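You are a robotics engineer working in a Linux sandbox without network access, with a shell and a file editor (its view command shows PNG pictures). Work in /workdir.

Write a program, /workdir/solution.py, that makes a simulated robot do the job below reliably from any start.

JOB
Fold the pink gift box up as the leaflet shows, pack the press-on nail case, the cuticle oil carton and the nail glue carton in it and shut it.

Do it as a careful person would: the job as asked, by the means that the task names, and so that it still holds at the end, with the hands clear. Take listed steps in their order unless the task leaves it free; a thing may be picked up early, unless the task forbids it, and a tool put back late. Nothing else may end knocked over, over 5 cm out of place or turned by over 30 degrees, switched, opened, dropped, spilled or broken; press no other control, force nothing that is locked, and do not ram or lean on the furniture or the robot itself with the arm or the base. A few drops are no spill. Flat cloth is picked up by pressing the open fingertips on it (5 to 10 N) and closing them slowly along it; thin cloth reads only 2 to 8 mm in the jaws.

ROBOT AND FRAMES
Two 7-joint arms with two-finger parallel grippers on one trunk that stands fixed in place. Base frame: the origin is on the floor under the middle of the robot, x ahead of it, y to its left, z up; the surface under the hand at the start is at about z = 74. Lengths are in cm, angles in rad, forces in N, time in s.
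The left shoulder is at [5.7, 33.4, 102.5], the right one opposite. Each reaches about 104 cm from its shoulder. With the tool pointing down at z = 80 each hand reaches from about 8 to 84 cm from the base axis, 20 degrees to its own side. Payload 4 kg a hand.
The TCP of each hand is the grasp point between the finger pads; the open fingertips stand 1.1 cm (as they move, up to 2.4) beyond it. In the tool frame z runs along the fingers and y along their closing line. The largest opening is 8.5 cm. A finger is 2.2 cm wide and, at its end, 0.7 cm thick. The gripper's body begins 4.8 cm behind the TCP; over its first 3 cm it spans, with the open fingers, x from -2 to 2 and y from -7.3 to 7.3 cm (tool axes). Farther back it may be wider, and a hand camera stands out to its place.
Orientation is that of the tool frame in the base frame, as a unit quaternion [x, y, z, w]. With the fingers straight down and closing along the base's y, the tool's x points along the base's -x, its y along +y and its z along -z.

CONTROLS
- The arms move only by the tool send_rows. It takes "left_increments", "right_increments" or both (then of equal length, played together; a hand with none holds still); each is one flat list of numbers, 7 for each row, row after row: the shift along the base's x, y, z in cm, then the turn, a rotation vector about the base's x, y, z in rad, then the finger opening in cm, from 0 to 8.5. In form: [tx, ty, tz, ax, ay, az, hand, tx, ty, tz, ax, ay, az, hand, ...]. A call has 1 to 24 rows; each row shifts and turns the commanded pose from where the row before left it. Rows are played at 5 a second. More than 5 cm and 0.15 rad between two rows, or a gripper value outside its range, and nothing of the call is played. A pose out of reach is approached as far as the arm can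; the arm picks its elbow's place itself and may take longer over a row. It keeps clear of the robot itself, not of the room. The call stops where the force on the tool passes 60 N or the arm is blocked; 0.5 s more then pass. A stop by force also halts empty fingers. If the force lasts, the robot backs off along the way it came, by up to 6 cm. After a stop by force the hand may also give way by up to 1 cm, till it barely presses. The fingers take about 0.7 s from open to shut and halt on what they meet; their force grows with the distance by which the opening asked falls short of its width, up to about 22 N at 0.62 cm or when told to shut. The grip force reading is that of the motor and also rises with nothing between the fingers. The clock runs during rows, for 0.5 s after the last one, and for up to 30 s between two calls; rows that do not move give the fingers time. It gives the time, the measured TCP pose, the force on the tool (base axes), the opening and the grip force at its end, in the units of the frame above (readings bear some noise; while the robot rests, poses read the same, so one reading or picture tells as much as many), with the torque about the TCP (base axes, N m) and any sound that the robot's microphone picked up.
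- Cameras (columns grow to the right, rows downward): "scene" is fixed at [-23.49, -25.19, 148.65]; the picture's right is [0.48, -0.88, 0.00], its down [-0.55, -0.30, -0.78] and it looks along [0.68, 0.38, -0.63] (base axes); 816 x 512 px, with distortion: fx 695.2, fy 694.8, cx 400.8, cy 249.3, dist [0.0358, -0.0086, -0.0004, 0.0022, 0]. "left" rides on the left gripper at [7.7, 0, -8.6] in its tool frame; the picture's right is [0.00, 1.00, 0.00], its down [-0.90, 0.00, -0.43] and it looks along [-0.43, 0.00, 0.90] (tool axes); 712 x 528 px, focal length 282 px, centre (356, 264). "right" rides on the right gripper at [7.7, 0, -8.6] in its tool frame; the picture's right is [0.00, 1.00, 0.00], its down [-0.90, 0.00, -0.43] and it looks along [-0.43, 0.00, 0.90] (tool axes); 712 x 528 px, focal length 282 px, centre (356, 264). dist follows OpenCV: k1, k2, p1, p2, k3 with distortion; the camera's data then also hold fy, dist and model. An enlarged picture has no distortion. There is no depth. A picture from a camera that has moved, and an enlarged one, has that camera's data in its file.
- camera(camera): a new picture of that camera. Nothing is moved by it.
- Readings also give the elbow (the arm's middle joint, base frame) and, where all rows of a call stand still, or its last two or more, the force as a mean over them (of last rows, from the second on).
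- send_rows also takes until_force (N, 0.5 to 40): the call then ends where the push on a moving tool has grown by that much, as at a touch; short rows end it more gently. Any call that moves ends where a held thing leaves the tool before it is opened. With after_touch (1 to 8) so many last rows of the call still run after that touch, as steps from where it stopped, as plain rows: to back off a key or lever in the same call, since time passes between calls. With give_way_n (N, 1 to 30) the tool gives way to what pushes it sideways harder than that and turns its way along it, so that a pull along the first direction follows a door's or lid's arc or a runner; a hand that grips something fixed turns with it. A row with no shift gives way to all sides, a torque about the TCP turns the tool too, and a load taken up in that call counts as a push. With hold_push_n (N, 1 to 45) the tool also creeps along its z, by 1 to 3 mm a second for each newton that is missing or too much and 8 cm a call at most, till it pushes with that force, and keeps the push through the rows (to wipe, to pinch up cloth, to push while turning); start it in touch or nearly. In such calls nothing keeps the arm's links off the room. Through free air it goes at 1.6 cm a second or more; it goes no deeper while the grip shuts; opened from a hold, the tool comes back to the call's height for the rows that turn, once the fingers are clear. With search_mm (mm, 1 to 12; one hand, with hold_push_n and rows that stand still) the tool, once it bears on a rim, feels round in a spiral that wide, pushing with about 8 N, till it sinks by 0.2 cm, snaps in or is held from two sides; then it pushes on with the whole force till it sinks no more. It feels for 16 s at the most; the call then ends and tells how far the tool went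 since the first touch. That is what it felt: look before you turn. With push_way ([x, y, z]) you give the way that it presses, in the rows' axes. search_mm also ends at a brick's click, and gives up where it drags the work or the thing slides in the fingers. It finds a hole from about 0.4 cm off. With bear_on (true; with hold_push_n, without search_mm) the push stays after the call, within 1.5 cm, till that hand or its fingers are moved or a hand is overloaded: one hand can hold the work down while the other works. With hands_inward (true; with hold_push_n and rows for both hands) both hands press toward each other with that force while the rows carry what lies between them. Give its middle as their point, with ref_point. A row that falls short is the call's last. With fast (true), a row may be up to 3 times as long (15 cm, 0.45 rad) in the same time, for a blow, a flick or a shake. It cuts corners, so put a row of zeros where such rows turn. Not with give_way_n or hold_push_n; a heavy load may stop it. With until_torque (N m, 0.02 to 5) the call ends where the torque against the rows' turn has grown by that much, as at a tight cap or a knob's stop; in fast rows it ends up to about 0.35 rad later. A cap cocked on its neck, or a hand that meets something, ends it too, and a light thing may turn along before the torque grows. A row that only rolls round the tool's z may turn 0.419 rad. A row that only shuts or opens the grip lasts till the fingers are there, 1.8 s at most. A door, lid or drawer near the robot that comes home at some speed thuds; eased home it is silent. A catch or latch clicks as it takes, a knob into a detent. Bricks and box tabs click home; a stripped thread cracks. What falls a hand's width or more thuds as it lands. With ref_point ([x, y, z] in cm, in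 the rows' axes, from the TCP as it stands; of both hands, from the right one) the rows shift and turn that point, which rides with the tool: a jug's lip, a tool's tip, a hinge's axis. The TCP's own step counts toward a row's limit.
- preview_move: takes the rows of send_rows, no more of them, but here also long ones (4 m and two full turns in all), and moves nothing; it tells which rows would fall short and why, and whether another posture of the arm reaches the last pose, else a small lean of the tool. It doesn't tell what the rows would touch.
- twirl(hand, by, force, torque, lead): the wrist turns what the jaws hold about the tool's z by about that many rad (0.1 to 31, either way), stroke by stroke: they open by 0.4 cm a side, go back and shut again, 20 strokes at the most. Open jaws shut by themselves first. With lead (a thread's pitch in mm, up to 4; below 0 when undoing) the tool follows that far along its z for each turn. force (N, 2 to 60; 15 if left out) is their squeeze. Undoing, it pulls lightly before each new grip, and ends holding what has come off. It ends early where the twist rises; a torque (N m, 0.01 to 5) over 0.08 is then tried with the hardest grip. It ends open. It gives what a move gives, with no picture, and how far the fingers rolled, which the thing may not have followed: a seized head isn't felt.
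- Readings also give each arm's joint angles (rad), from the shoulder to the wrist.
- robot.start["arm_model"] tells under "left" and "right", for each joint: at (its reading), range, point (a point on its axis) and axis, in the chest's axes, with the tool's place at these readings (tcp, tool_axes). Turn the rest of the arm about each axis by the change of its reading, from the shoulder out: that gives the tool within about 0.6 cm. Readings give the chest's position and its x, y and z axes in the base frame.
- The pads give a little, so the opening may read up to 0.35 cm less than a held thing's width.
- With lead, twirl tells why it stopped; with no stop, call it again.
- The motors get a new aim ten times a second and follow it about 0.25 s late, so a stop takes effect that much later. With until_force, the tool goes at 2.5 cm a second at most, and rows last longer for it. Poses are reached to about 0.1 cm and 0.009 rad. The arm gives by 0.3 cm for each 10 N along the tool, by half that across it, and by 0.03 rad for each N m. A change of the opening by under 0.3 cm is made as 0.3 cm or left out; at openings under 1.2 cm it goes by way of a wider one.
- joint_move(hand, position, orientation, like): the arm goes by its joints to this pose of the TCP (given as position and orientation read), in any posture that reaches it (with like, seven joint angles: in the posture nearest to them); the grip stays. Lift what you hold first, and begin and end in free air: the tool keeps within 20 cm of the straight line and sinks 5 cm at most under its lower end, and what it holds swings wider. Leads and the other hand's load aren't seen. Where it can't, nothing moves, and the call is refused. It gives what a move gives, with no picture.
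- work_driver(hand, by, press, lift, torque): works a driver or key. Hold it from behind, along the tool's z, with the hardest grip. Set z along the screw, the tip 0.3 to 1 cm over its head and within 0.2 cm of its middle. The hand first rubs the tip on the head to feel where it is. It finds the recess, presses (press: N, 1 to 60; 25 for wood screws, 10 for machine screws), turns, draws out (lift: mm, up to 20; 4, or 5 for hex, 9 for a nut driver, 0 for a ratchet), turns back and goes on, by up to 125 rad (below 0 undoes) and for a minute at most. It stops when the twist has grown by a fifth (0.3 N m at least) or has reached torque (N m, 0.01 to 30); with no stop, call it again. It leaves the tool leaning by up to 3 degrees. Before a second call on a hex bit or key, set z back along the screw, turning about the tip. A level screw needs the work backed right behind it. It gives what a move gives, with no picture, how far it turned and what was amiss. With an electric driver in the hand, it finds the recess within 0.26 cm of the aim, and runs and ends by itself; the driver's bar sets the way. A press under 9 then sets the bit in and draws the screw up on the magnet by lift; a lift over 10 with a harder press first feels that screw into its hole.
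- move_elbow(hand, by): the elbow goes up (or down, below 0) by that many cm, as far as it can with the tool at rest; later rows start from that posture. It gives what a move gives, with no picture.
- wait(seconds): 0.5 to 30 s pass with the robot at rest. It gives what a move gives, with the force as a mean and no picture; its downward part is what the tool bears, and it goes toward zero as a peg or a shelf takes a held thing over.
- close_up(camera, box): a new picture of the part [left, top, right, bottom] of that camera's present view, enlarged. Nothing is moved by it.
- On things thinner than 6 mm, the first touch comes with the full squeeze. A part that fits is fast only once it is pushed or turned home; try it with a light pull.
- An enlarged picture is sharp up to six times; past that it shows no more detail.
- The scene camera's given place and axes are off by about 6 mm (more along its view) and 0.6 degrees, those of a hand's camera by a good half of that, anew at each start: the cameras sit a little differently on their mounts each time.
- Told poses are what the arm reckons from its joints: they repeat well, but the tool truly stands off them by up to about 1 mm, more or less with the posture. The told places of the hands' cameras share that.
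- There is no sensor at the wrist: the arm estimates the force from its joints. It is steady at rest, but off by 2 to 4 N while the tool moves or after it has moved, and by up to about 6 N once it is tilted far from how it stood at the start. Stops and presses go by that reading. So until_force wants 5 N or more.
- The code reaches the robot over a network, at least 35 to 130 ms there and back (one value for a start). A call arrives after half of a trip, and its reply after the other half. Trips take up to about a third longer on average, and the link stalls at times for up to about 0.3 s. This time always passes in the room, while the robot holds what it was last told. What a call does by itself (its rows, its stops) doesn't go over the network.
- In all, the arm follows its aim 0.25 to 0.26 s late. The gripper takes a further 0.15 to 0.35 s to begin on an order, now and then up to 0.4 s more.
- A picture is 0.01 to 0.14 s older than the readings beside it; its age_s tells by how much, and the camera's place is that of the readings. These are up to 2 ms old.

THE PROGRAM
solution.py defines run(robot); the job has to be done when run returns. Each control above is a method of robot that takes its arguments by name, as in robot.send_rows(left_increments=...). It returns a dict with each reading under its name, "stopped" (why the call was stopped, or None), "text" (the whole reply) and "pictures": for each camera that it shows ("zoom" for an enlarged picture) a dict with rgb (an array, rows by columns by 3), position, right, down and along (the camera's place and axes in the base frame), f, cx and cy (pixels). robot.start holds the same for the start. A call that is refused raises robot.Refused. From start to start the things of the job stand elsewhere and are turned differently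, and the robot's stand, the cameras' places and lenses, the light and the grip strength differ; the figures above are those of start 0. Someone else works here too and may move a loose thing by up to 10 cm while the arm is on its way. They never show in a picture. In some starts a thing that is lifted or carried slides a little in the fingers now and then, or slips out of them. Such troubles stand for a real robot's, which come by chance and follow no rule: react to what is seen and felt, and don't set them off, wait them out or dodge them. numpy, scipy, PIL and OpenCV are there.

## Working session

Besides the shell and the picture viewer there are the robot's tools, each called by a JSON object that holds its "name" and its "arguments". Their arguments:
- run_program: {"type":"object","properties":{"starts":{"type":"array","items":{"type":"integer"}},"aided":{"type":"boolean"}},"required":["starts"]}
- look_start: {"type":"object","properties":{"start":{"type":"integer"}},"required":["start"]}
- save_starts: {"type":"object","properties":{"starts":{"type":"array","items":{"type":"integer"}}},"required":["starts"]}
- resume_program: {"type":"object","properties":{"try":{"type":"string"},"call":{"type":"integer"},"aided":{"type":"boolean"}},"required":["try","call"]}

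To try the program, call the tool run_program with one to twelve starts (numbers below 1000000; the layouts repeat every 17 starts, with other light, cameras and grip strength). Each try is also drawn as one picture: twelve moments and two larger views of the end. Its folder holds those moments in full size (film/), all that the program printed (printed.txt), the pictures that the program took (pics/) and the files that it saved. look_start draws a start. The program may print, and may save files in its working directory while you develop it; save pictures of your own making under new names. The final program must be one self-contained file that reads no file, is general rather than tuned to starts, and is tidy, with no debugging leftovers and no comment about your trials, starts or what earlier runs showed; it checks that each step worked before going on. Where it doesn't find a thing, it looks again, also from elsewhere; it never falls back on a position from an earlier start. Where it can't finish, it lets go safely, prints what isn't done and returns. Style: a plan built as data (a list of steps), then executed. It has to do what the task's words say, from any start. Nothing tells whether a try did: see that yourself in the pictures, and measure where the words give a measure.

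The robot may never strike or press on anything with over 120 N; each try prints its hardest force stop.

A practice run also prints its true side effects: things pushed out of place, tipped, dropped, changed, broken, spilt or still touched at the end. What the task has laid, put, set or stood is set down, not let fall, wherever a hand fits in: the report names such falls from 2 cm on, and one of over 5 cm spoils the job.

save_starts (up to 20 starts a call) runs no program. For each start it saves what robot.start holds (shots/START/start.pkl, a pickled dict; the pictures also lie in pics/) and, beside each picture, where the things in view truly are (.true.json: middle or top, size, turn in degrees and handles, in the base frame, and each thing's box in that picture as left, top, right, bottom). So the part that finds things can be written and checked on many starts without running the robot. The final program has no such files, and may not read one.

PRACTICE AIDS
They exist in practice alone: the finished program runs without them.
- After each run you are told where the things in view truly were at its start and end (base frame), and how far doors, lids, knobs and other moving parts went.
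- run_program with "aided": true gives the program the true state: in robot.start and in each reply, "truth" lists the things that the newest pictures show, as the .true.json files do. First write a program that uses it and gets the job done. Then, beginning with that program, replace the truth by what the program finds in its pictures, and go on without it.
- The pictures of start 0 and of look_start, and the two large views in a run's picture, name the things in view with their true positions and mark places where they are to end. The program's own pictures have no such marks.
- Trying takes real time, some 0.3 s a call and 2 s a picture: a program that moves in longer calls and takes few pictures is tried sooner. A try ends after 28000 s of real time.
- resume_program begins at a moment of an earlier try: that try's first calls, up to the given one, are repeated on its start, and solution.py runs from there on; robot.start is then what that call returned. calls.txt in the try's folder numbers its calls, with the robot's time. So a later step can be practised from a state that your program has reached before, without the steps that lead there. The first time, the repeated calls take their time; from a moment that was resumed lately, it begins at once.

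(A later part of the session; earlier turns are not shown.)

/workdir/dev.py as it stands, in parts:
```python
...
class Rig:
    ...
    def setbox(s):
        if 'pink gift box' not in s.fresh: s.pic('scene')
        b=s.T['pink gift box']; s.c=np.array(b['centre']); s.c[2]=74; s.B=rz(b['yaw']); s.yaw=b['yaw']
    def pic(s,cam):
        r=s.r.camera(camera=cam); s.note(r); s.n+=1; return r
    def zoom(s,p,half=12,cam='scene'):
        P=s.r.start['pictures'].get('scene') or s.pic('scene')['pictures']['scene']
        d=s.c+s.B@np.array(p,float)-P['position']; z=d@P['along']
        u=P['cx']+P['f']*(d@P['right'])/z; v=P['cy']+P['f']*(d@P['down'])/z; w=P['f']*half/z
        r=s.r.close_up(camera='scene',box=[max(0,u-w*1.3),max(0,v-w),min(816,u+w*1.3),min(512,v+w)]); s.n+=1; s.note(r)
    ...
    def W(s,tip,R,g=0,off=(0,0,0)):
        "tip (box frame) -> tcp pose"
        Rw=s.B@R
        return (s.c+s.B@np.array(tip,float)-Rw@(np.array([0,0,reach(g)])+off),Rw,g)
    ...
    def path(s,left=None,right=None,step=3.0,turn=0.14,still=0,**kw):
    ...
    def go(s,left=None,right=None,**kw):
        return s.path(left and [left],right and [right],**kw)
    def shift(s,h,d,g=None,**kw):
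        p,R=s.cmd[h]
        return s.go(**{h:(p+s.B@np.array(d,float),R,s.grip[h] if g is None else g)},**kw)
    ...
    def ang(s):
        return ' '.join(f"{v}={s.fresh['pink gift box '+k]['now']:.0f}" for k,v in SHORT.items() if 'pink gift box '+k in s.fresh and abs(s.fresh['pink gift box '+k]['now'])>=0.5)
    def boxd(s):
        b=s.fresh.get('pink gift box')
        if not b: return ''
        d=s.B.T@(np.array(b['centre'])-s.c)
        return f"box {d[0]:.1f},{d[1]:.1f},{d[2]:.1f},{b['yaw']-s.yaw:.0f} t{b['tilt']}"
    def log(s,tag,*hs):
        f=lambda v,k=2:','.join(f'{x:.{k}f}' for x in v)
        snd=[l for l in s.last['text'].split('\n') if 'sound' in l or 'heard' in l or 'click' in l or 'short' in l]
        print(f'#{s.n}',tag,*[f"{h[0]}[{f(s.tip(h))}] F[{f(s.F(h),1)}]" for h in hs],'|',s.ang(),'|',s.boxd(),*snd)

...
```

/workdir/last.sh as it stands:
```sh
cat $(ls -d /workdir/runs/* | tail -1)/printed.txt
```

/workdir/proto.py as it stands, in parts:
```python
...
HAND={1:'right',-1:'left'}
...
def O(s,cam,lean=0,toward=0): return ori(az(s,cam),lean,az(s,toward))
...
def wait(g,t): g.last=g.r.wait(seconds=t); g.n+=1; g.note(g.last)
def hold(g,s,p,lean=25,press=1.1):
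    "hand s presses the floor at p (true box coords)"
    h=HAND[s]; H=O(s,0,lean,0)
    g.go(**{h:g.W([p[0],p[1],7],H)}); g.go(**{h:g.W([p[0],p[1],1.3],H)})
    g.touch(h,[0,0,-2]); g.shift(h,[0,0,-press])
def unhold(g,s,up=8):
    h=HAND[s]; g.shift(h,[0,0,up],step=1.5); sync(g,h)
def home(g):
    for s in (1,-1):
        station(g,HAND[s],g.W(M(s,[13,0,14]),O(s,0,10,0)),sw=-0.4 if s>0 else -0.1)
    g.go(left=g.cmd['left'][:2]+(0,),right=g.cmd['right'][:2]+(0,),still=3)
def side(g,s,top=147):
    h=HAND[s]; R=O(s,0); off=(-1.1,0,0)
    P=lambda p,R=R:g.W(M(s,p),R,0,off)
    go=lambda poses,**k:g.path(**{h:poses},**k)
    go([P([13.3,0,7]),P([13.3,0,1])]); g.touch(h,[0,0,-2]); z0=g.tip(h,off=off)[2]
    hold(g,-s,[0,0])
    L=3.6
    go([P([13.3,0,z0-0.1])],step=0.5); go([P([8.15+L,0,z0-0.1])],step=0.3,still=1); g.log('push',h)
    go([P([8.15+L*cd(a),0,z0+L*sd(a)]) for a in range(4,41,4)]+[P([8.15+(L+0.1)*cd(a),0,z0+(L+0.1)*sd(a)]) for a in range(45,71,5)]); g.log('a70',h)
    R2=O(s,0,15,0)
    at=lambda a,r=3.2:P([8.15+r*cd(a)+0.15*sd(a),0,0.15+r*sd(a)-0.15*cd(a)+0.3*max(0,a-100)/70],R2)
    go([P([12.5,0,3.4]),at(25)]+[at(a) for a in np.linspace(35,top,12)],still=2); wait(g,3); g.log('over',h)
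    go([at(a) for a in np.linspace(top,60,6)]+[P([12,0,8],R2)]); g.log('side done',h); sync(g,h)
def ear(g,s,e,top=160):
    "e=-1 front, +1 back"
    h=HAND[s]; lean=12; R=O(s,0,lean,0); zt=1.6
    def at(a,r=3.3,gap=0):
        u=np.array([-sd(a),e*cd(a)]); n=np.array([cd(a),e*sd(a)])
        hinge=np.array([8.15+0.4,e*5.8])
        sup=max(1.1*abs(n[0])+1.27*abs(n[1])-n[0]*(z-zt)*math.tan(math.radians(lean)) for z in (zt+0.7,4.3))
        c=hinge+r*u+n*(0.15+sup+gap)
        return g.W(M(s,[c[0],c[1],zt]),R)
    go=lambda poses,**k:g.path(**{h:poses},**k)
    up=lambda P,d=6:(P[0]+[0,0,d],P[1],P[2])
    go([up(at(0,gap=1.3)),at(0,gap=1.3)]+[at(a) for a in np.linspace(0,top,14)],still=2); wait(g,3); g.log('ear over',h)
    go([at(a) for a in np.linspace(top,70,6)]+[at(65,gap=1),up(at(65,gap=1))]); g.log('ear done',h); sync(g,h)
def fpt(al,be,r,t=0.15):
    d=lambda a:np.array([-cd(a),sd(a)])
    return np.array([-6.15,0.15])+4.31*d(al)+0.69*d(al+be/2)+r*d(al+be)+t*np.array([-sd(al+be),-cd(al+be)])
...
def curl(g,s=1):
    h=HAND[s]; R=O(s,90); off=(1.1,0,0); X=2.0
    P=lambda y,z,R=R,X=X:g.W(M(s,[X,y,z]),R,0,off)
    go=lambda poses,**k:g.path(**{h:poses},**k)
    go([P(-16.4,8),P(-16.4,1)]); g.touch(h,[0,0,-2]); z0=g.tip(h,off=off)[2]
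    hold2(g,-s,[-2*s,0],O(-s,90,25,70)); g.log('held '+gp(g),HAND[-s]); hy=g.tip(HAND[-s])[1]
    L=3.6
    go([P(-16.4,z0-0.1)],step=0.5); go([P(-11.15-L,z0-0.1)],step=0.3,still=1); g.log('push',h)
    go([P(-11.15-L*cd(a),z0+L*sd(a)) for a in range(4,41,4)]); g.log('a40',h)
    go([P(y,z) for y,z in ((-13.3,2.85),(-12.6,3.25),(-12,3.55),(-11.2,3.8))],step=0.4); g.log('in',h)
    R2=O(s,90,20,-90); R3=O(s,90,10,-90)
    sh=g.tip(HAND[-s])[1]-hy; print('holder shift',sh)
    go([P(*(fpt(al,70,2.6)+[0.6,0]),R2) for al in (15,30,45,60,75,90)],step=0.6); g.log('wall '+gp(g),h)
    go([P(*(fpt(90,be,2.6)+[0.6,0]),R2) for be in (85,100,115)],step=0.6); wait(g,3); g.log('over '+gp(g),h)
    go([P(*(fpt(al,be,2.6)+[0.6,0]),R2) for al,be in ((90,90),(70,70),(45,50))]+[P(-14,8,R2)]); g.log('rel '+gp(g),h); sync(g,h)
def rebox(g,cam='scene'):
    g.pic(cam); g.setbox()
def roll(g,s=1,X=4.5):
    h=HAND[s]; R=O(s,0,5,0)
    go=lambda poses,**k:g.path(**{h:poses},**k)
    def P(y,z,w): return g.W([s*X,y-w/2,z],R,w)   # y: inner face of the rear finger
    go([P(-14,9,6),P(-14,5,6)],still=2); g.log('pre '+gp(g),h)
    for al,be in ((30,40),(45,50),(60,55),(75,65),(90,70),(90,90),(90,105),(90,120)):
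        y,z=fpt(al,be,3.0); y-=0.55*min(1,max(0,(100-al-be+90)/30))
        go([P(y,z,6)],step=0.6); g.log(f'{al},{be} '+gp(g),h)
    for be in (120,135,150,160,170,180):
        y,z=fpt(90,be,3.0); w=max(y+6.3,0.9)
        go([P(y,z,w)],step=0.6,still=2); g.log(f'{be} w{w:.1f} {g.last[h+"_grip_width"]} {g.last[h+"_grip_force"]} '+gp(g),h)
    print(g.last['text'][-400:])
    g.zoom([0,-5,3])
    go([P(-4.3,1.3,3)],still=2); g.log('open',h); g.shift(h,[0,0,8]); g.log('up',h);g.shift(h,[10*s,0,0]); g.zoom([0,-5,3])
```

View /workdir/pics/s.png

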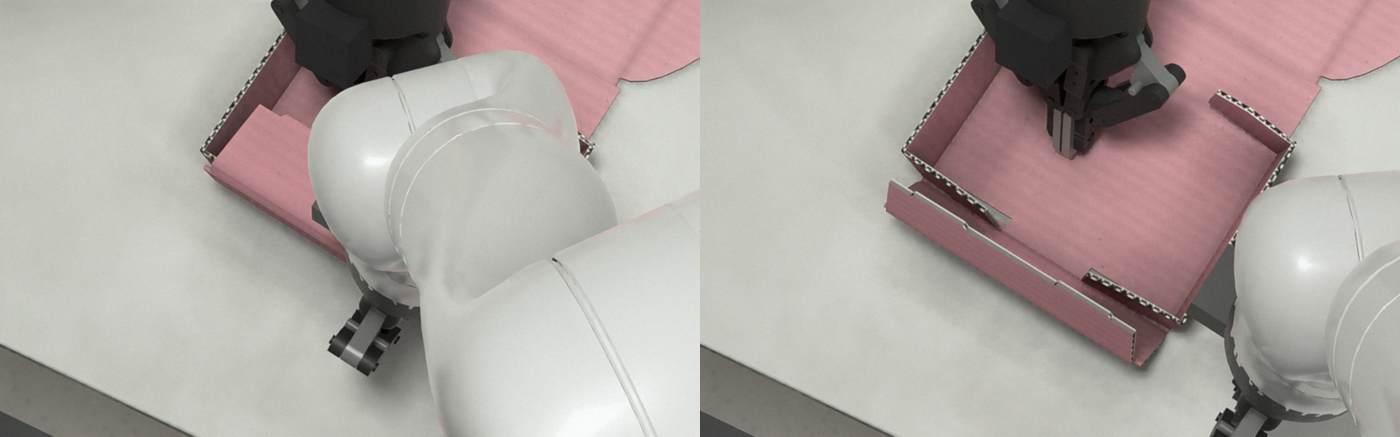

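```bash
cd /workdir; python - <<'E'
s=open('/workdir/proto.py').read()
s=s.replace("def side(g,s,top=147)","def side(g,s,top=157)").replace("+0.3*max(0,a-100)/70","")
s=s.replace("hinge=np.array([8.15+0.4,e*5.8])","hinge=np.array([8.15+0.1,e*5.8])").replace("def ear(g,s,e,top=160)","def ear(g,s,e,top=152)")
s=s.replace("go([up(at(0,gap=1.3)),at(0,gap=1.3)]+[at(a) for a in np.linspace(0,top,14)]","go([up(at(-30,gap=1.3)),at(-30,gap=1.3)]+[at(a) for a in np.linspace(-30,top,16)]")
s=s.replace("print(g.last['text'][-400:])","")
s=s.replace("[P(*(fpt(al,70,2.6)+[0.6,0]),R2) for al in (15,30,45,60,75,90)],step=0.6)","[P(*(fpt(al,70,2.6)+[0.6,0]),R2) for al in (15,30,45,60,75,85)],step=0.6)").replace("fpt(90,be,2.6)+[0.6,0]),R2) for be in (85,100,115)","fpt(88,be,3.0)+[0.6,0]),R) for be in (85,100,115)")
open('/workdir/proto.py','w').write(s)
s=open('/workdir/dev.py').read()
s=s.replace("""if 'pink gift box '+k in s.fresh and abs(s.fresh['pink gift box '+k]['now'])>=0.5)""","""if 'pink gift box '+k in s.fresh and s.changed(k))""")
s=s.replace("    def boxd(s):","""    def changed(s,k):
        v=s.fresh['pink gift box '+k]['now']; P=s.__dict__.setdefault('prev',{})
        if abs(v-P.get(k,0))>=0.9: P[k]=v; return True
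    def boxd(s):""")
open('/workdir/dev.py','w').write(s)
E
```

```text
(no output)
```

{"name": "run_program", "arguments": {"starts": [11], "aided": true}}

```text
start 11: the program ran to its end; ended at 189 s after 88 calls; force stops 0; side effects: nail box is still touched; picture: runs/020_start11/film.png
truly, at the start (base frame, cm): pink gift box middle [37.3, 3.8, 74.1], turned -98.0 degrees; press-on nail case middle [46.6, -30.1, 75.6], turned 156.0 degrees; pink gift box inside top [37.5, 3.8, 74.3], turned -98.0 degrees; cuticle oil carton middle [39.3, -26.8, 75.8], turned 66.0 degrees; nail glue carton middle [33.1, -24.0, 75.6], turned 66.0 degrees; pink gift box left lid wing middle [54.8, 10.7, 74.1], turned to 0.0 degrees (shut 90.0, open 0.0); pink gift box lid middle [53.3, 1.6, 74.1], turned to -0.0 degrees (shut 90.0, open 0.0); pink gift box left back ear middle [46.9, 12.9, 74.1], turned to 0.0 degrees (shut 90.0, open 0.0); pink gift box back wall middle [45.5, 2.7, 74.1], turned to -0.0 degrees (shut 90.0, open 0.0); pink gift box lid flap middle [60.5, 0.5, 74.1], turned to 0.0 degrees (shut 90.0, open 0.0); pink gift box right lid wing middle [52.2, -7.7, 74.1], turned to 0.0 degrees (shut 90.0, open 0.0); pink gift box left side middle [38.7, 14.0, 74.1], turned to 0.0 degrees (shut 90.0, open 0.0); pink gift box right back ear middle [44.0, -7.5, 74.1], turned to 0.0 degrees (shut 90.0, open 0.0); pink gift box right side middle [35.8, -6.4, 74.1], turned to 0.0 degrees (shut 90.0, open 0.0); pink gift box left front ear middle [30.3, 15.2, 74.1], turned to -0.0 degrees (shut 90.0, open 0.0); pink gift box front wall middle [29.0, 5.0, 74.1], turned to -0.0 degrees (shut 90.0, open 0.0)
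truly, at the end (base frame, cm): pink gift box middle [37.9, 3.7, 74.1], turned -98.0 degrees; press-on nail case middle [46.6, -30.1, 75.6], turned 156.0 degrees; pink gift box inside top [38.0, 3.6, 74.3], turned -98.0 degrees; cuticle oil carton middle [39.3, -26.8, 75.8], turned 66.0 degrees; nail glue carton middle [33.1, -24.0, 75.6], turned 66.0 degrees; pink gift box left side middle [39.0, 12.0, 76.3], turned to 83.5 degrees (shut 90.0, open 0.0); pink gift box left back ear middle [44.8, 8.8, 76.5], turned to 79.9 degrees (shut 90.0, open 0.0); pink gift box left front ear middle [32.5, 10.2, 76.6], turned to 82.1 degrees (shut 90.0, open 0.0); pink gift box back wall middle [46.1, 2.5, 74.1], turned to 0.1 degrees (shut 90.0, open 0.0); pink gift box front wall middle [30.4, 4.7, 75.9], turned to 51.8 degrees (shut 90.0, open 0.0); pink gift box inner wall middle [30.6, 4.6, 79.5], turned to 67.0 degrees (shut 90.0, open 0.0); pink gift box right back ear middle [43.2, -3.1, 76.5], turned to 80.0 degrees (shut 90.0, open 0.0); pink gift box wall top middle [29.0, 4.8, 77.9], turned to 24.0 degrees (shut 90.0, open 0.0); pink gift box right side middle [36.7, -4.6, 76.3], turned to 83.9 degrees (shut 90.0, open 0.0); pink gift box right front ear middle [31.0, -1.2, 76.6], turned to 82.4 degrees (shut 90.0, open 0.0); pink gift box lid middle [53.8, 1.5, 74.2], turned to -0.1 degrees (shut 90.0, open 0.0)
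truly, parts that move: pink gift box left lid wing turns from 90 (shut) to 0 (open) degrees: 0 at the start, 0 to 0 on the way, -0 at the end; pink gift box lid turns from 90 (shut) to 0 (open) degrees: -0 at the start, -0.1 to -0 on the way, -0.1 at the end; pink gift box left back ear turns from 90 (shut) to 0 (open) degrees: 0 at the start, -27.9 to 139.3 on the way, 79.9 at the end; pink gift box back wall turns from 90 (shut) to 0 (open) degrees: -0 at the start, -0 to 0.2 on the way, 0.1 at the end; pink gift box lid flap turns from 90 (shut) to 0 (open) degrees: 0 at the start, 0 to 0 on the way, 0 at the end; pink gift box right lid wing turns from 90 (shut) to 0 (open) degrees: 0 at the start, 0 to 0 on the way, -0 at the end; pink gift box left side turns from 90 (shut) to 0 (open) degrees: 0 at the start, 0 to 146.6 on the way, 83.5 at the end; pink gift box right back ear turns from 90 (shut) to 0 (open) degrees: 0 at the start, -32 to 140.2 on the way, 80 at the end
.0] |  | box 0.0,0.0,0.1,0 t0
#62 push r[2.10,-16.30,0.03] F[3.2,-8.5,4.6] |  | box -0.0,0.1,0.1,0 t0
#63 a40 r[2.24,-15.65,2.26] F[4.0,-13.0,3.4] | fw=7 wt=8 iw=8 | box 0.0,0.4,0.1,1 t0
#64 in r[2.11,-12.58,4.17] F[3.9,-6.6,11.2] | fw=-0 wt=21 iw=59 | box 0.0,0.5,0.1,1 t0
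holder shift 0.5551811478780186
#65 wall gap 4.1 r[1.98,-4.33,6.00] F[2.2,-1.3,2.7] | Lfe=88 Rfe=88 fw=84 wt=22 iw=50 | box 0.0,0.5,0.1,1 t0
#67 over gap 0.9 r[2.03,-3.40,5.06] F[6.0,-2.8,27.6] | Ls=79 Rs=79 Lfe=96 Rfe=96 fw=92 wt=27 iw=68 | box 0.0,0.5,0.1,1 t0
#68 rel gap 12.4 r[2.07,-15.05,7.66] F[-0.3,1.2,0.0] | Lfe=79 Rfe=79 fw=51 wt=12 iw=37 | box 0.0,0.5,0.1,1 t0
#69 pre gap 10.6 r[4.47,-17.07,4.89] F[1.5,-0.3,2.3] |  | box 0.0,0.0,0.1,0 t0
#70 30,40 gap 8.9 r[4.43,-15.06,5.49] F[1.2,-0.7,-2.2] |  | box 0.0,0.0,0.1,0 t0
#71 45,50 gap 7.3 r[4.43,-12.92,6.77] F[0.5,-0.9,1.1] | fw=53 | box 0.0,0.0,0.1,0 t0
#72 60,55 gap 5.9 r[4.40,-10.71,7.33] F[2.5,-0.2,1.2] | Ls=78 Rs=78 Lfe=83 Rfe=83 fw=68 | box 0.0,0.0,0.1,0 t0
#73 75,65 gap 3.8 r[4.40,-8.48,7.00] F[1.1,-1.2,0.2] | Lfe=87 Rfe=87 fw=81 wt=15 iw=43 | box 0.0,0.0,0.1,0 t0
#74 90,70 gap 1.8 r[4.39,-6.59,6.21] F[0.3,-1.0,1.7] | Lfe=94 Rfe=94 fw=91 wt=18 iw=51 | box 0.0,0.0,0.1,0 t0
#75 90,90 gap 0.9 r[4.44,-5.84,5.21] F[0.2,-2.0,4.6] | Lfe=95 Rfe=95 wt=23 iw=63 | box 0.0,0.0,0.1,0 t0
#76 90,105 gap 0.5 r[4.39,-5.45,4.50] F[0.6,-1.1,6.9] | Lfe=92 Rfe=92 fw=90 wt=22 iw=72 | box 0.0,0.0,0.1,0 t0
#77 90,120 gap 0.4 r[4.37,-5.31,3.82] F[0.1,4.6,9.5] | Lfe=89 Rfe=89 fw=88 wt=21 iw=81 | box 0.0,0.0,0.1,0 t0
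#78 120 w3.4 4.1 12.2 gap 0.4 r[4.38,-4.59,3.72] F[1.3,-2.4,8.0] | Ls=80 Rs=80 Lfe=90 Rfe=90 fw=90 wt=15 iw=96 | box 0.0,0.0,0.1,0 t0
#79 135 w3.0 3.72 10.2 gap 0.3 r[4.40,-4.67,3.56] F[4.7,-2.7,18.7] | Ls=81 Rs=81 Lfe=92 Rfe=92 fw=91 wt=18 iw=101 | box 0.0,0.0,0.1,0 t0
#80 150 w2.4 3.12 15.1 gap 0.5 r[4.41,-4.90,3.41] F[6.4,-2.8,30.0] | Ls=82 Rs=82 wt=22 iw=106 | box 0.0,0.0,0.1,0 t0
#81 160 w2.0 2.58 11.6 gap 0.5 r[4.39,-5.15,3.05] F[5.9,-4.0,30.3] | Ls=84 Rs=84 wt=31 iw=110 | box 0.0,0.0,0.1,0 t0
#82 170 w1.5 1.98 10.4 gap 0.6 r[4.30,-5.40,2.57] F[4.4,-2.0,24.4] | Ls=85 Rs=85 wt=39 iw=112 | box 0.0,0.0,0.1,0 t0
#83 180 w1.0 1.22 5.9 gap 0.7 r[4.31,-5.77,1.85] F[0.6,-1.6,8.2] | Ls=87 Rs=87 Lfe=90 Rfe=90 wt=52 iw=121 | box 0.0,0.0,0.1,0 t0
#85 open r[4.51,-5.71,1.27] F[2.6,2.3,-1.2] | fw=89 wt=43 iw=115 | box 0.0,0.0,0.1,0 t0
#86 up r[4.41,-5.88,9.30] F[0.2,-1.7,-2.0] | Ls=84 Rs=84 Lfe=82 Rfe=82 fw=52 wt=24 iw=67 | box 0.0,0.0,0.1,-1 t0
```

```bash
cd /workdir; sh last.sh | head -22 | cut -c1-170
```

```text
#12 push l[-13.56,-0.12,-0.02] F[-10.9,-0.2,4.5] |  | box 0.0,0.0,0.1,0 t0
#13 a70 l[-10.61,-0.10,3.50] F[-3.5,0.7,1.6] | Ls=73 | box 0.0,0.0,0.1,0 t0
#15 over l[-6.49,-0.09,1.71] F[-5.4,-2.3,9.5] | Ls=147 Lfe=-28 Lbe=-28 | box 0.0,0.0,0.1,0 t0
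#16 side done l[-13.03,-0.09,7.75] F[1.6,0.3,-1.9] | Ls=83 Lfe=-11 Lbe=-11 | box 0.0,0.0,0.1,0 t0
#27 push r[13.57,0.02,0.04] F[13.9,1.6,6.1] |  | box 0.0,0.0,0.1,0 t0
#28 a70 r[10.77,-0.00,3.50] F[5.8,-1.5,0.8] | Rs=71 | box 0.0,0.0,0.1,0 t0
#30 over r[6.55,0.01,1.66] F[8.9,-0.9,9.7] | Rs=148 Rfe=-32 Rbe=-32 | box 0.0,0.0,0.1,0 t0
#31 side done r[13.09,0.06,7.75] F[0.8,0.5,0.9] | Rs=84 Rfe=-13 Rbe=-13 | box 0.0,0.0,0.1,0 t0
#33 ear over r[4.68,-3.97,1.61] F[1.8,-1.1,1.5] | Rs=79 Rfe=139 | box 0.0,0.0,0.1,0 t0
#34 ear done r[6.36,-9.69,7.60] F[1.0,-0.5,-0.6] | Rs=76 Rfe=79 | box 0.0,0.0,0.1,0 t0
#37 ear over r[4.69,3.98,1.60] F[1.2,0.5,3.1] | Rs=80 Rbe=139 | box -0.0,0.1,0.1,0 t0
#38 ear done r[6.35,9.64,7.59] F[1.2,-1.5,-0.2] | Rs=77 Rbe=80 | box -0.0,0.1,0.1,0 t0
#46 ear over l[-4.73,-3.95,1.53] F[1.4,0.4,-0.6] | Ls=80 Lfe=139 | box -0.0,0.1,0.1,0 t0
#47 ear done l[-6.42,-9.71,7.61] F[1.8,0.6,-0.2] | Ls=76 Lfe=79 | box -0.0,0.1,0.1,0 t0
#50 ear over l[-4.69,3.99,1.53] F[2.5,0.2,-0.1] | Ls=80 Lbe=139 | box -0.0,0.1,0.1,0 t0
#51 ear done l[-6.40,9.67,7.57] F[1.5,1.0,-0.5] | Ls=76 Lbe=80 | box -0.0,0.1,0.1,0 t0
#54 ears |  | box 0.0,0.0,0.1,0 t0
#60 held gap 7.7 l[-2.07,0.08,0.65] F[-3.7,-4.3,26.0] |  | box 0.0,0.0,0.1,0 t0
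#62 push r[2.10,-16.30,0.03] F[3.2,-8.5,4.6] |  | box -0.0,0.1,0.1,0 t0
#63 a40 r[2.24,-15.65,2.26] F[4.0,-13.0,3.4] | fw=7 wt=8 iw=8 | box 0.0,0.4,0.1,1 t0
#64 in r[2.11,-12.58,4.17] F[3.9,-6.6,11.2] | fw=-0 wt=21 iw=59 | box 0.0,0.5,0.1,1 t0
holder shift 0.5551811478780186
```

```bash
cd /workdir; sed -n '82,86p' runs/020_start11/calls.txt; cat > solution.py <<'E'
from sys import path; path.insert(0,'/workdir')
from proto import *
def run(robot):
    g=Rig(robot); g.grip={'left':0,'right':0.9}; g.pic('scene'); h='right'
    def lg(t): g.log(f'{t} w{g.last[h+"_grip_width"]} f{g.last[h+"_grip_force"]}',h)
    lg('start')
    g.shift(h,[0,0,0],g=0,still=3); lg('shut')
    for i in range(4):
        g.shift(h,[0,0,-0.25],still=1); lg('down')
    g.shift(h,[0,0,0.3],g=3,still=3); lg('open')
    g.shift(h,[0,0,8]); lg('up'); g.shift(h,[10,0,0]); g.zoom([0,-5,3])
E
```

```text
82 182.7 s send_rows
83 184.5 s send_rows
84 184.6 s close_up
85 185.7 s send_rows
86 187.0 s send_rows
```

{"name": "resume_program", "arguments": {"try": "runs/020_start11", "call": 83, "aided": true}}

```text
start 11: the program ran to its end; ended at 194 s after 11 calls; force stops 0; side effects: nail box is still touched; picture: runs/021_start11/film.png
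truly, at the start (base frame, cm): pink gift box middle [37.3, 3.8, 74.1], turned -98.0 degrees; press-on nail case middle [46.6, -30.1, 75.6], turned 156.0 degrees; pink gift box inside top [37.5, 3.8, 74.3], turned -98.0 degrees; cuticle oil carton middle [39.3, -26.8, 75.8], turned 66.0 degrees; nail glue carton middle [33.1, -24.0, 75.6], turned 66.0 degrees; pink gift box left lid wing middle [54.8, 10.7, 74.1], turned to 0.0 degrees (shut 90.0, open 0.0); pink gift box lid middle [53.3, 1.6, 74.1], turned to -0.0 degrees (shut 90.0, open 0.0); pink gift box left back ear middle [46.9, 12.9, 74.1], turned to 0.0 degrees (shut 90.0, open 0.0); pink gift box back wall middle [45.5, 2.7, 74.1], turned to -0.0 degrees (shut 90.0, open 0.0); pink gift box lid flap middle [60.5, 0.5, 74.1], turned to 0.0 degrees (shut 90.0, open 0.0); pink gift box right lid wing middle [52.2, -7.7, 74.1], turned to 0.0 degrees (shut 90.0, open 0.0); pink gift box left side middle [38.7, 14.0, 74.1], turned to 0.0 degrees (shut 90.0, open 0.0); pink gift box right back ear middle [44.0, -7.5, 74.1], turned to 0.0 degrees (shut 90.0, open 0.0); pink gift box right side middle [35.8, -6.4, 74.1], turned to 0.0 degrees (shut 90.0, open 0.0); pink gift box left front ear middle [30.3, 15.2, 74.1], turned to -0.0 degrees (shut 90.0, open 0.0); pink gift box front wall middle [29.0, 5.0, 74.1], turned to -0.0 degrees (shut 90.0, open 0.0)
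truly, at the end (base frame, cm): pink gift box middle [37.8, 3.7, 74.1], turned -98.0 degrees; press-on nail case middle [46.6, -30.1, 75.6], turned 156.0 degrees; pink gift box inside top [38.0, 3.6, 74.3], turned -98.0 degrees; cuticle oil carton middle [39.3, -26.8, 75.8], turned 66.0 degrees; nail glue carton middle [33.1, -24.0, 75.6], turned 66.0 degrees; pink gift box left side middle [39.0, 12.0, 76.3], turned to 83.5 degrees (shut 90.0, open 0.0); pink gift box left back ear middle [44.8, 8.8, 76.5], turned to 79.9 degrees (shut 90.0, open 0.0); pink gift box left front ear middle [32.5, 10.2, 76.6], turned to 82.1 degrees (shut 90.0, open 0.0); pink gift box back wall middle [46.1, 2.5, 74.1], turned to 0.2 degrees (shut 90.0, open 0.0); pink gift box inner wall middle [30.9, 4.6, 79.1], turned to 69.8 degrees (shut 90.0, open 0.0); pink gift box front wall middle [30.4, 4.7, 75.9], turned to 51.8 degrees (shut 90.0, open 0.0); pink gift box right back ear middle [43.2, -3.1, 76.5], turned to 80.0 degrees (shut 90.0, open 0.0); pink gift box wall top middle [29.1, 4.8, 77.9], turned to 32.2 degrees (shut 90.0, open 0.0); pink gift box right side middle [36.7, -4.6, 76.3], turned to 83.9 degrees (shut 90.0, open 0.0); pink gift box right front ear middle [31.0, -1.2, 76.6], turned to 82.4 degrees (shut 90.0, open 0.0); pink gift box lid middle [53.8, 1.5, 74.2], turned to -0.1 degrees (shut 90.0, open 0.0)
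truly, parts that move: pink gift box left lid wing turns from 90 (shut) to 0 (open) degrees: 0 at the start, 0 to 0 on the way, -0 at the end; pink gift box lid turns from 90 (shut) to 0 (open) degrees: -0 at the start, -0.1 to -0 on the way, -0.1 at the end; pink gift box left back ear turns from 90 (shut) to 0 (open) degrees: 0 at the start, -27.9 to 139.3 on the way, 79.9 at the end; pink gift box back wall turns from 90 (shut) to 0 (open) degrees: -0 at the start, -0 to 0.2 on the way, 0.2 at the end; pink gift box lid flap turns from 90 (shut) to 0 (open) degrees: 0 at the start, 0 to 0 on the way, 0 at the end; pink gift box right lid wing turns from 90 (shut) to 0 (open) degrees: 0 at the start, 0 to 0 on the way, -0 at the end; pink gift box left side turns from 90 (shut) to 0 (open) degrees: 0 at the start, 0 to 146.6 on the way, 83.5 at the end; pink gift box right back ear turns from 90 (shut) to 0 (open) degrees: 0 at the start, -32 to 140.2 on the way, 80 at the end
#1 start w1.22 f5.7 r[4.31,-5.77,1.85] F[0.6,-1.6,8.2] | Ls=87 Rs=87 Lbe=80 Rbe=80 fw=90 wt=52 iw=121 | box 0.0,0.0,0.1,0 t0
#2 shut w0.91 f18.5 r[4.30,-5.90,1.73] F[0.1,-2.6,4.7] | wt=58 | box 0.0,0.0,0.1,0 t0
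#3 down w0.91 f19.0 r[4.30,-5.90,1.72] F[1.5,-2.8,10.0] |  | box 0.0,0.0,0.1,0 t0
#4 down w0.91 f18.8 r[4.29,-5.90,1.71] F[2.6,-3.4,14.5] | wt=60 | box 0.0,0.0,0.1,0 t0
#5 down w0.91 f18.8 r[4.29,-5.90,1.71] F[4.5,-4.5,21.2] | iw=119 | box 0.0,0.0,0.1,0 t0
#6 down w0.91 f18.8 r[4.28,-5.91,1.63] F[3.9,-4.8,25.0] |  | box 0.0,0.0,0.1,0 t0
#7 open w3.08 f1.6 r[4.43,-5.81,0.81] F[1.3,1.7,0.8] | fw=89 wt=51 iw=111 | box 0.0,0.0,0.1,0 t0
#8 up w3.04 f0.0 r[4.37,-5.86,8.82] F[3.2,-0.4,-0.3] | Ls=84 Rs=84 fw=52 wt=32 iw=70 | box 0.0,-0.1,0.1,-1 t0
```

```bash
cd /workdir; python - <<'E'
s=open('/workdir/proto.py').read()
s=s.replace("def side(g,s,top=157)","def side(g,s,top=170)").replace("def ear(g,s,e,top=152)","def ear(g,s,e,top=158)")
s=s.replace("go([up(at(-30,gap=1.3)),at(-30,gap=1.3)]+[at(a) for a in np.linspace(-30,top,16)]","go([up(at(-50,gap=1)),at(-50,gap=1)]+[at(a) for a in np.linspace(-50,top,18)]")
s+='''
def nudge(g,s):
    h=HAND[s]; R=O(s,0,12,0); P=lambda x,z:g.W([s*x,0,z],R,0,(-1.1,0,0))
    g.path(**{h:[P(10.5,8),P(10.5,2.8),P(7.9,2.8)]},step=1.5); wait(g,2); g.log('nudge',h)
    g.path(**{h:[P(10,2.8),P(10.5,8)]}); g.log('nudged',h)
'''
s=s.replace("for be in (85,100,115)],step=0.6)","for be in (85,100)],step=0.6)")
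open('/workdir/proto.py','w').write(s)
E
cat > solution.py <<'E'
from sys import path; path.insert(0,'/workdir')
from proto import *
def run(robot):
    g=Rig(robot)
    def apart(): g.go(left=g.W([-13,0,14],O(-1,0,10,0)),right=g.W([13,0,14],O(1,0,10,0)))
    home(g); g.pic('scene')
    side(g,-1); unhold(g,1); apart(); g.pic('scene')
    side(g,1)
    ear(g,1,-1); ear(g,1,1); nudge(g,1); unhold(g,-1); apart()
    hold(g,1,[1,0]); ear(g,-1,-1); ear(g,-1,1); nudge(g,-1); unhold(g,1); apart(); rebox(g); g.log('ears')
    curl(g); g.setbox(); roll(g)
E
```

```text
(no output)
```

{"name": "run_program", "arguments": {"starts": [11], "aided": true}}

```text
start 11: the program ran to its end; ended at 202 s after 95 calls; force stops 0; side effects: nail box is still touched; picture: runs/022_start11/film.png
truly, at the start (base frame, cm): pink gift box middle [37.3, 3.8, 74.1], turned -98.0 degrees; press-on nail case middle [46.6, -30.1, 75.6], turned 156.0 degrees; pink gift box inside top [37.5, 3.8, 74.3], turned -98.0 degrees; cuticle oil carton middle [39.3, -26.8, 75.8], turned 66.0 degrees; nail glue carton middle [33.1, -24.0, 75.6], turned 66.0 degrees; pink gift box left lid wing middle [54.8, 10.7, 74.1], turned to 0.0 degrees (shut 90.0, open 0.0); pink gift box lid middle [53.3, 1.6, 74.1], turned to -0.0 degrees (shut 90.0, open 0.0); pink gift box left back ear middle [46.9, 12.9, 74.1], turned to 0.0 degrees (shut 90.0, open 0.0); pink gift box back wall middle [45.5, 2.7, 74.1], turned to -0.0 degrees (shut 90.0, open 0.0); pink gift box lid flap middle [60.5, 0.5, 74.1], turned to 0.0 degrees (shut 90.0, open 0.0); pink gift box right lid wing middle [52.2, -7.7, 74.1], turned to 0.0 degrees (shut 90.0, open 0.0); pink gift box left side middle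 [38.7, 14.0, 74.1], turned to 0.0 degrees (shut 90.0, open 0.0); pink gift box right back ear middle [44.0, -7.5, 74.1], turned to 0.0 degrees (shut 90.0, open 0.0); pink gift box right side middle [35.8, -6.4, 74.1], turned to 0.0 degrees (shut 90.0, open 0.0); pink gift box left front ear middle [30.3, 15.2, 74.1], turned to -0.0 degrees (shut 90.0, open 0.0); pink gift box front wall middle [29.0, 5.0, 74.1], turned to -0.0 degrees (shut 90.0, open 0.0)
truly, at the end (base frame, cm): pink gift box middle [37.9, 3.8, 74.1], turned -98.0 degrees; press-on nail case middle [46.6, -30.1, 75.6], turned 156.0 degrees; pink gift box inside top [38.0, 3.7, 74.3], turned -98.0 degrees; cuticle oil carton middle [39.3, -26.8, 75.8], turned 66.0 degrees; nail glue carton middle [33.1, -24.0, 75.6], turned 66.0 degrees; pink gift box left side middle [39.0, 11.8, 76.3], turned to 89.8 degrees (shut 90.0, open 0.0); pink gift box left back ear middle [44.7, 8.6, 76.3], turned to 83.8 degrees (shut 90.0, open 0.0); pink gift box back wall middle [46.1, 2.6, 74.1], turned to 0.2 degrees (shut 90.0, open 0.0); pink gift box inner wall middle [30.9, 4.7, 79.6], turned to 31.2 degrees (shut 90.0, open 0.0); pink gift box front wall middle [30.4, 4.8, 75.9], turned to 52.2 degrees (shut 90.0, open 0.0); pink gift box right back ear middle [43.1, -2.7, 76.3], turned to 84.2 degrees (shut 90.0, open 0.0); pink gift box wall top middle [29.2, 4.9, 77.9], turned to 54.3 degrees (shut 90.0, open 0.0); pink gift box right front ear middle [31.2, -0.8, 76.3], turned to 87.1 degrees (shut 90.0, open 0.0); pink gift box right side middle [36.8, -4.3, 76.3], turned to 89.9 degrees (shut 90.0, open 0.0); pink gift box lid middle [53.8, 1.6, 74.2], turned to -0.1 degrees (shut 90.0, open 0.0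); pink gift box left lid wing middle [55.4, 10.7, 74.2], turned to -0.0 degrees (shut 90.0, open 0.0)
truly, parts that move: pink gift box left lid wing turns from 90 (shut) to 0 (open) degrees: 0 at the start, 0 to 0 on the way, -0 at the end; pink gift box lid turns from 90 (shut) to 0 (open) degrees: -0 at the start, -0.1 to -0 on the way, -0.1 at the end; pink gift box left back ear turns from 90 (shut) to 0 (open) degrees: 0 at the start, -74 to 146.8 on the way, 83.8 at the end; pink gift box back wall turns from 90 (shut) to 0 (open) degrees: -0 at the start, -0 to 0.3 on the way, 0.2 at the end; pink gift box lid flap turns from 90 (shut) to 0 (open) degrees: 0 at the start, 0 to 0 on the way, 0 at the end; pink gift box right lid wing turns from 90 (shut) to 0 (open) degrees: 0 at the start, 0 to 0 on the way, -0 at the end; pink gift box left side turns from 90 (shut) to 0 (open) degrees: 0 at the start, 0 to 159.4 on the way, 89.8 at the end; pink gift box right back ear turns from 90 (shut) to 0 (open) degrees: 0 at the start, -73.7 to 147.1 on the way, 84.2 at the end
,0.2,0.1,0 t0
#58 nudged l[-11.60,0.03,7.73] F[2.5,1.5,-0.2] | Ls=90 | box -0.1,0.2,0.1,0 t0
#61 ears |  | box 0.0,0.0,0.1,0 t0
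#67 held gap 7.8 l[-2.01,0.13,0.65] F[-2.9,-3.3,23.5] |  | box 0.0,0.0,0.1,0 t0
#69 push r[2.04,-16.35,0.03] F[5.2,-9.1,3.6] |  | box 0.1,0.1,0.1,0 t0
#70 a40 r[2.20,-15.70,2.27] F[3.5,-10.9,1.4] | fw=6 wt=9 iw=8 | box 0.1,0.3,0.1,0 t0
#71 in r[1.98,-12.48,3.85] F[0.5,-4.9,2.3] | wt=27 iw=48 | box 0.0,0.5,0.1,1 t0
holder shift 0.4650949094726926
#72 wall gap 4.0 r[2.03,-4.30,5.99] F[-0.2,-0.1,4.4] | Ls=87 Rs=87 Lfe=89 Rfe=89 fw=88 wt=24 iw=42 | box 0.0,0.4,0.1,1 t0
#74 over gap 0.6 r[2.08,-3.31,5.02] F[1.4,-2.2,10.7] | Lfe=91 fw=91 wt=46 iw=45 | box 0.0,0.4,0.1,1 t0
#75 rel gap 12.3 r[2.13,-15.12,7.62] F[1.8,-1.0,-0.7] | Ls=88 Lfe=85 Rfe=85 fw=50 wt=27 iw=24 | box 0.0,0.4,0.1,1 t0
#76 pre gap 10.5 r[4.43,-16.96,5.08] F[0.8,-0.6,1.3] |  | box 0.0,0.0,0.1,0 t0
#77 30,40 gap 8.8 r[4.42,-14.96,5.66] F[1.8,-1.3,-0.7] |  | box 0.0,0.0,0.1,0 t0
#78 45,50 gap 7.2 r[4.38,-12.83,6.94] F[1.0,-1.9,-0.9] |  | box 0.0,0.0,0.1,0 t0
#79 60,55 gap 6.0 r[4.42,-10.67,7.41] F[2.9,0.4,0.2] | Lfe=87 Rfe=87 fw=65 wt=29 | box 0.0,0.0,0.1,0 t0
#80 75,65 gap 3.8 r[4.39,-8.36,7.14] F[0.7,-3.2,1.1] | Lfe=88 Rfe=88 fw=79 wt=32 iw=26 | box 0.0,0.0,0.1,0 t0
#81 90,70 gap 1.8 r[4.40,-6.48,6.34] F[-0.0,-2.1,0.8] | Lfe=90 Rfe=90 fw=90 wt=38 iw=30 | box 0.0,0.0,0.1,0 t0
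#82 90,90 gap 0.9 r[4.41,-5.86,5.28] F[0.0,-2.0,1.3] | wt=48 iw=38 | box 0.0,0.0,0.1,0 t0
#83 90,105 gap 0.4 r[4.41,-5.56,4.45] F[1.2,-2.0,3.1] | wt=56 iw=43 | box 0.0,0.0,0.1,0 t0
#84 90,120 gap 0.3 r[4.40,-5.75,3.69] F[1.5,-1.9,4.8] | wt=65 iw=47 | box 0.0,0.0,0.1,0 t0
#85 120 w3.4 3.53 1.1 gap 0.3 r[4.43,-4.59,3.55] F[0.9,-3.2,1.1] | Lfe=91 Rfe=91 wt=70 iw=45 | box 0.1,0.0,0.1,0 t0
#86 135 w3.0 3.19 3.8 gap 0.3 r[4.37,-4.75,3.08] F[2.9,-3.5,6.3] | Rs=88 wt=76 iw=48 | box 0.1,0.0,0.1,0 t0
#87 150 w2.4 2.58 3.0 gap 0.2 r[4.31,-5.07,2.48] F[1.8,-3.7,5.7] | Ls=89 wt=90 iw=49 | box 0.1,0.0,0.1,0 t0
#88 160 w2.0 2.24 6.1 gap 0.3 r[4.28,-5.30,2.27] F[2.5,-3.2,5.7] | Rs=90 Lfe=90 Rfe=90 fw=89 wt=97 iw=51 | box 0.1,0.0,0.1,0 t0
#89 170 w1.5 1.94 9.4 gap 0.4 r[4.28,-5.44,2.10] F[2.6,-3.1,6.5] | iw=59 | box 0.1,0.0,0.1,0 t0
#90 180 w1.0 1.86 26.1 gap 0.7 r[4.27,-5.50,2.12] F[3.0,0.3,8.9] | wt=96 iw=62 | box 0.1,0.0,0.1,0 t0
#92 open r[4.31,-5.57,1.56] F[0.8,0.4,3.4] | fw=88 wt=97 iw=56 | box 0.1,0.0,0.1,0 t0
#93 up r[4.37,-5.76,9.41] F[0.3,-0.3,1.6] | Lfe=87 Rfe=87 fw=52 wt=54 iw=31 | box 0.0,0.0,0.1,-1 t0
```

```bash
cd /workdir; sh last.sh | head -24 | cut -c1-170
```

```text
#12 push l[-13.56,-0.11,-0.02] F[-11.1,-0.2,3.8] |  | box 0.0,0.0,0.1,0 t0
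#13 a70 l[-10.60,-0.06,3.46] F[-2.6,0.6,1.2] | Ls=73 | box 0.1,0.0,0.1,0 t0
#15 over l[-6.12,-0.06,1.10] F[-4.5,-1.2,11.9] | Ls=159 Lfe=-74 Lbe=-74 | box 0.1,0.0,0.1,0 t0
#16 side done l[-13.02,-0.09,7.67] F[1.6,1.3,-0.3] | Ls=90 Lfe=-38 Lbe=-38 | box 0.0,0.0,0.1,0 t0
#27 push r[13.59,-0.05,0.03] F[13.0,0.3,6.2] |  | box 0.0,0.0,0.1,0 t0
#28 a70 r[10.77,0.00,3.49] F[5.7,0.6,1.9] | Rs=71 | box 0.0,0.0,0.1,0 t0
#30 over r[6.27,0.03,1.06] F[7.4,-1.9,12.2] | Rs=159 Rfe=-74 Rbe=-74 | box -0.1,0.1,0.1,0 t0
#31 side done r[13.04,0.06,7.71] F[0.2,0.7,0.4] | Rs=90 Rfe=-38 Rbe=-38 | box -0.1,0.1,0.1,0 t0
#33 ear over r[4.95,-3.63,1.59] F[1.8,-1.7,0.4] | Rs=81 Rfe=147 | box -0.1,0.1,0.1,0 t0
#34 ear done r[6.40,-9.75,7.59] F[0.6,1.6,0.8] | Rfe=84 | box -0.1,0.1,0.1,0 t0
#37 ear over r[4.95,3.66,1.63] F[-0.1,-0.5,1.1] | Rs=82 Rbe=147 | box -0.0,0.1,0.1,0 t0
#38 ear done r[6.42,9.70,7.61] F[2.2,0.6,0.3] | Rs=80 Rbe=84 | box -0.0,0.1,0.1,0 t0
#40 nudge r[9.19,0.04,2.52] F[7.4,-0.8,1.9] | Rs=92 | box -0.0,0.1,0.1,0 t0
#41 nudged r[11.52,0.03,7.78] F[1.5,-3.1,1.1] | Rs=90 | box -0.0,0.1,0.1,0 t0
#50 ear over l[-4.91,-3.61,1.63] F[2.6,-0.2,-0.2] | Ls=83 Lfe=145 | box -0.1,0.1,0.1,0 t0
#51 ear done l[-6.30,-9.64,7.64] F[1.8,0.6,-1.3] | Ls=81 Lfe=83 | box -0.1,0.1,0.1,0 t0
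#54 ear over l[-4.98,3.55,1.55] F[0.1,1.7,-0.2] | Ls=82 Lbe=147 | box -0.1,0.2,0.1,0 t0
#55 ear done l[-6.41,9.60,7.58] F[2.5,-0.6,-1.3] | Ls=81 Lbe=84 | box -0.1,0.2,0.1,0 t0
#57 nudge l[-9.36,0.02,2.52] F[-6.0,-1.1,1.7] | Ls=92 | box -0.1,0.2,0.1,0 t0
#58 nudged l[-11.60,0.03,7.73] F[2.5,1.5,-0.2] | Ls=90 | box -0.1,0.2,0.1,0 t0
#61 ears |  | box 0.0,0.0,0.1,0 t0
#67 held gap 7.8 l[-2.01,0.13,0.65] F[-2.9,-3.3,23.5] |  | box 0.0,0.0,0.1,0 t0
#69 push r[2.04,-16.35,0.03] F[5.2,-9.1,3.6] |  | box 0.1,0.1,0.1,0 t0
#70 a40 r[2.20,-15.70,2.27] F[3.5,-10.9,1.4] | fw=6 wt=9 iw=8 | box 0.1,0.3,0.1,0 t0
```

```bash
cd /workdir; cat > solution.py <<'E'
from sys import path; path.insert(0,'/workdir')
from proto import *
def run(robot):
    g=Rig(robot); g.grip={'left':0,'right':3.0}; g.pic('scene'); h='right'
    def lg(t): g.log(f'{t} w{g.last[h+"_grip_width"]} f{g.last[h+"_grip_force"]}',h)
    lg('start')
    g.cmd[h]=(g.cmd[h][0]+[0,0,-0.4],g.cmd[h][1])
    R=O(1,0,5,0)
    def P(z,w): return g.W([4.5,-6.3+w/2,z],R,w)
    for z,w in ((2.5,2.4),(2.5,2.0),(2.5,1.6),(2.5,1.2),(2.5,0.8)):
        g.go(right=P(z,w),still=2); lg('in')
    for z,w in ((2.2,0.8),(1.9,0.8),(1.6,1.3),(1.3,1.3),(1.3,0.8)):
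        g.go(right=P(z,w),still=2); lg('down')
    g.shift(h,[0,0,0.3],g=3,still=3); lg('open')
    g.shift(h,[0,0,8]); lg('up'); g.shift(h,[10,0,0]); g.zoom([0,-5,3])
E
```

```text
(no output)
```

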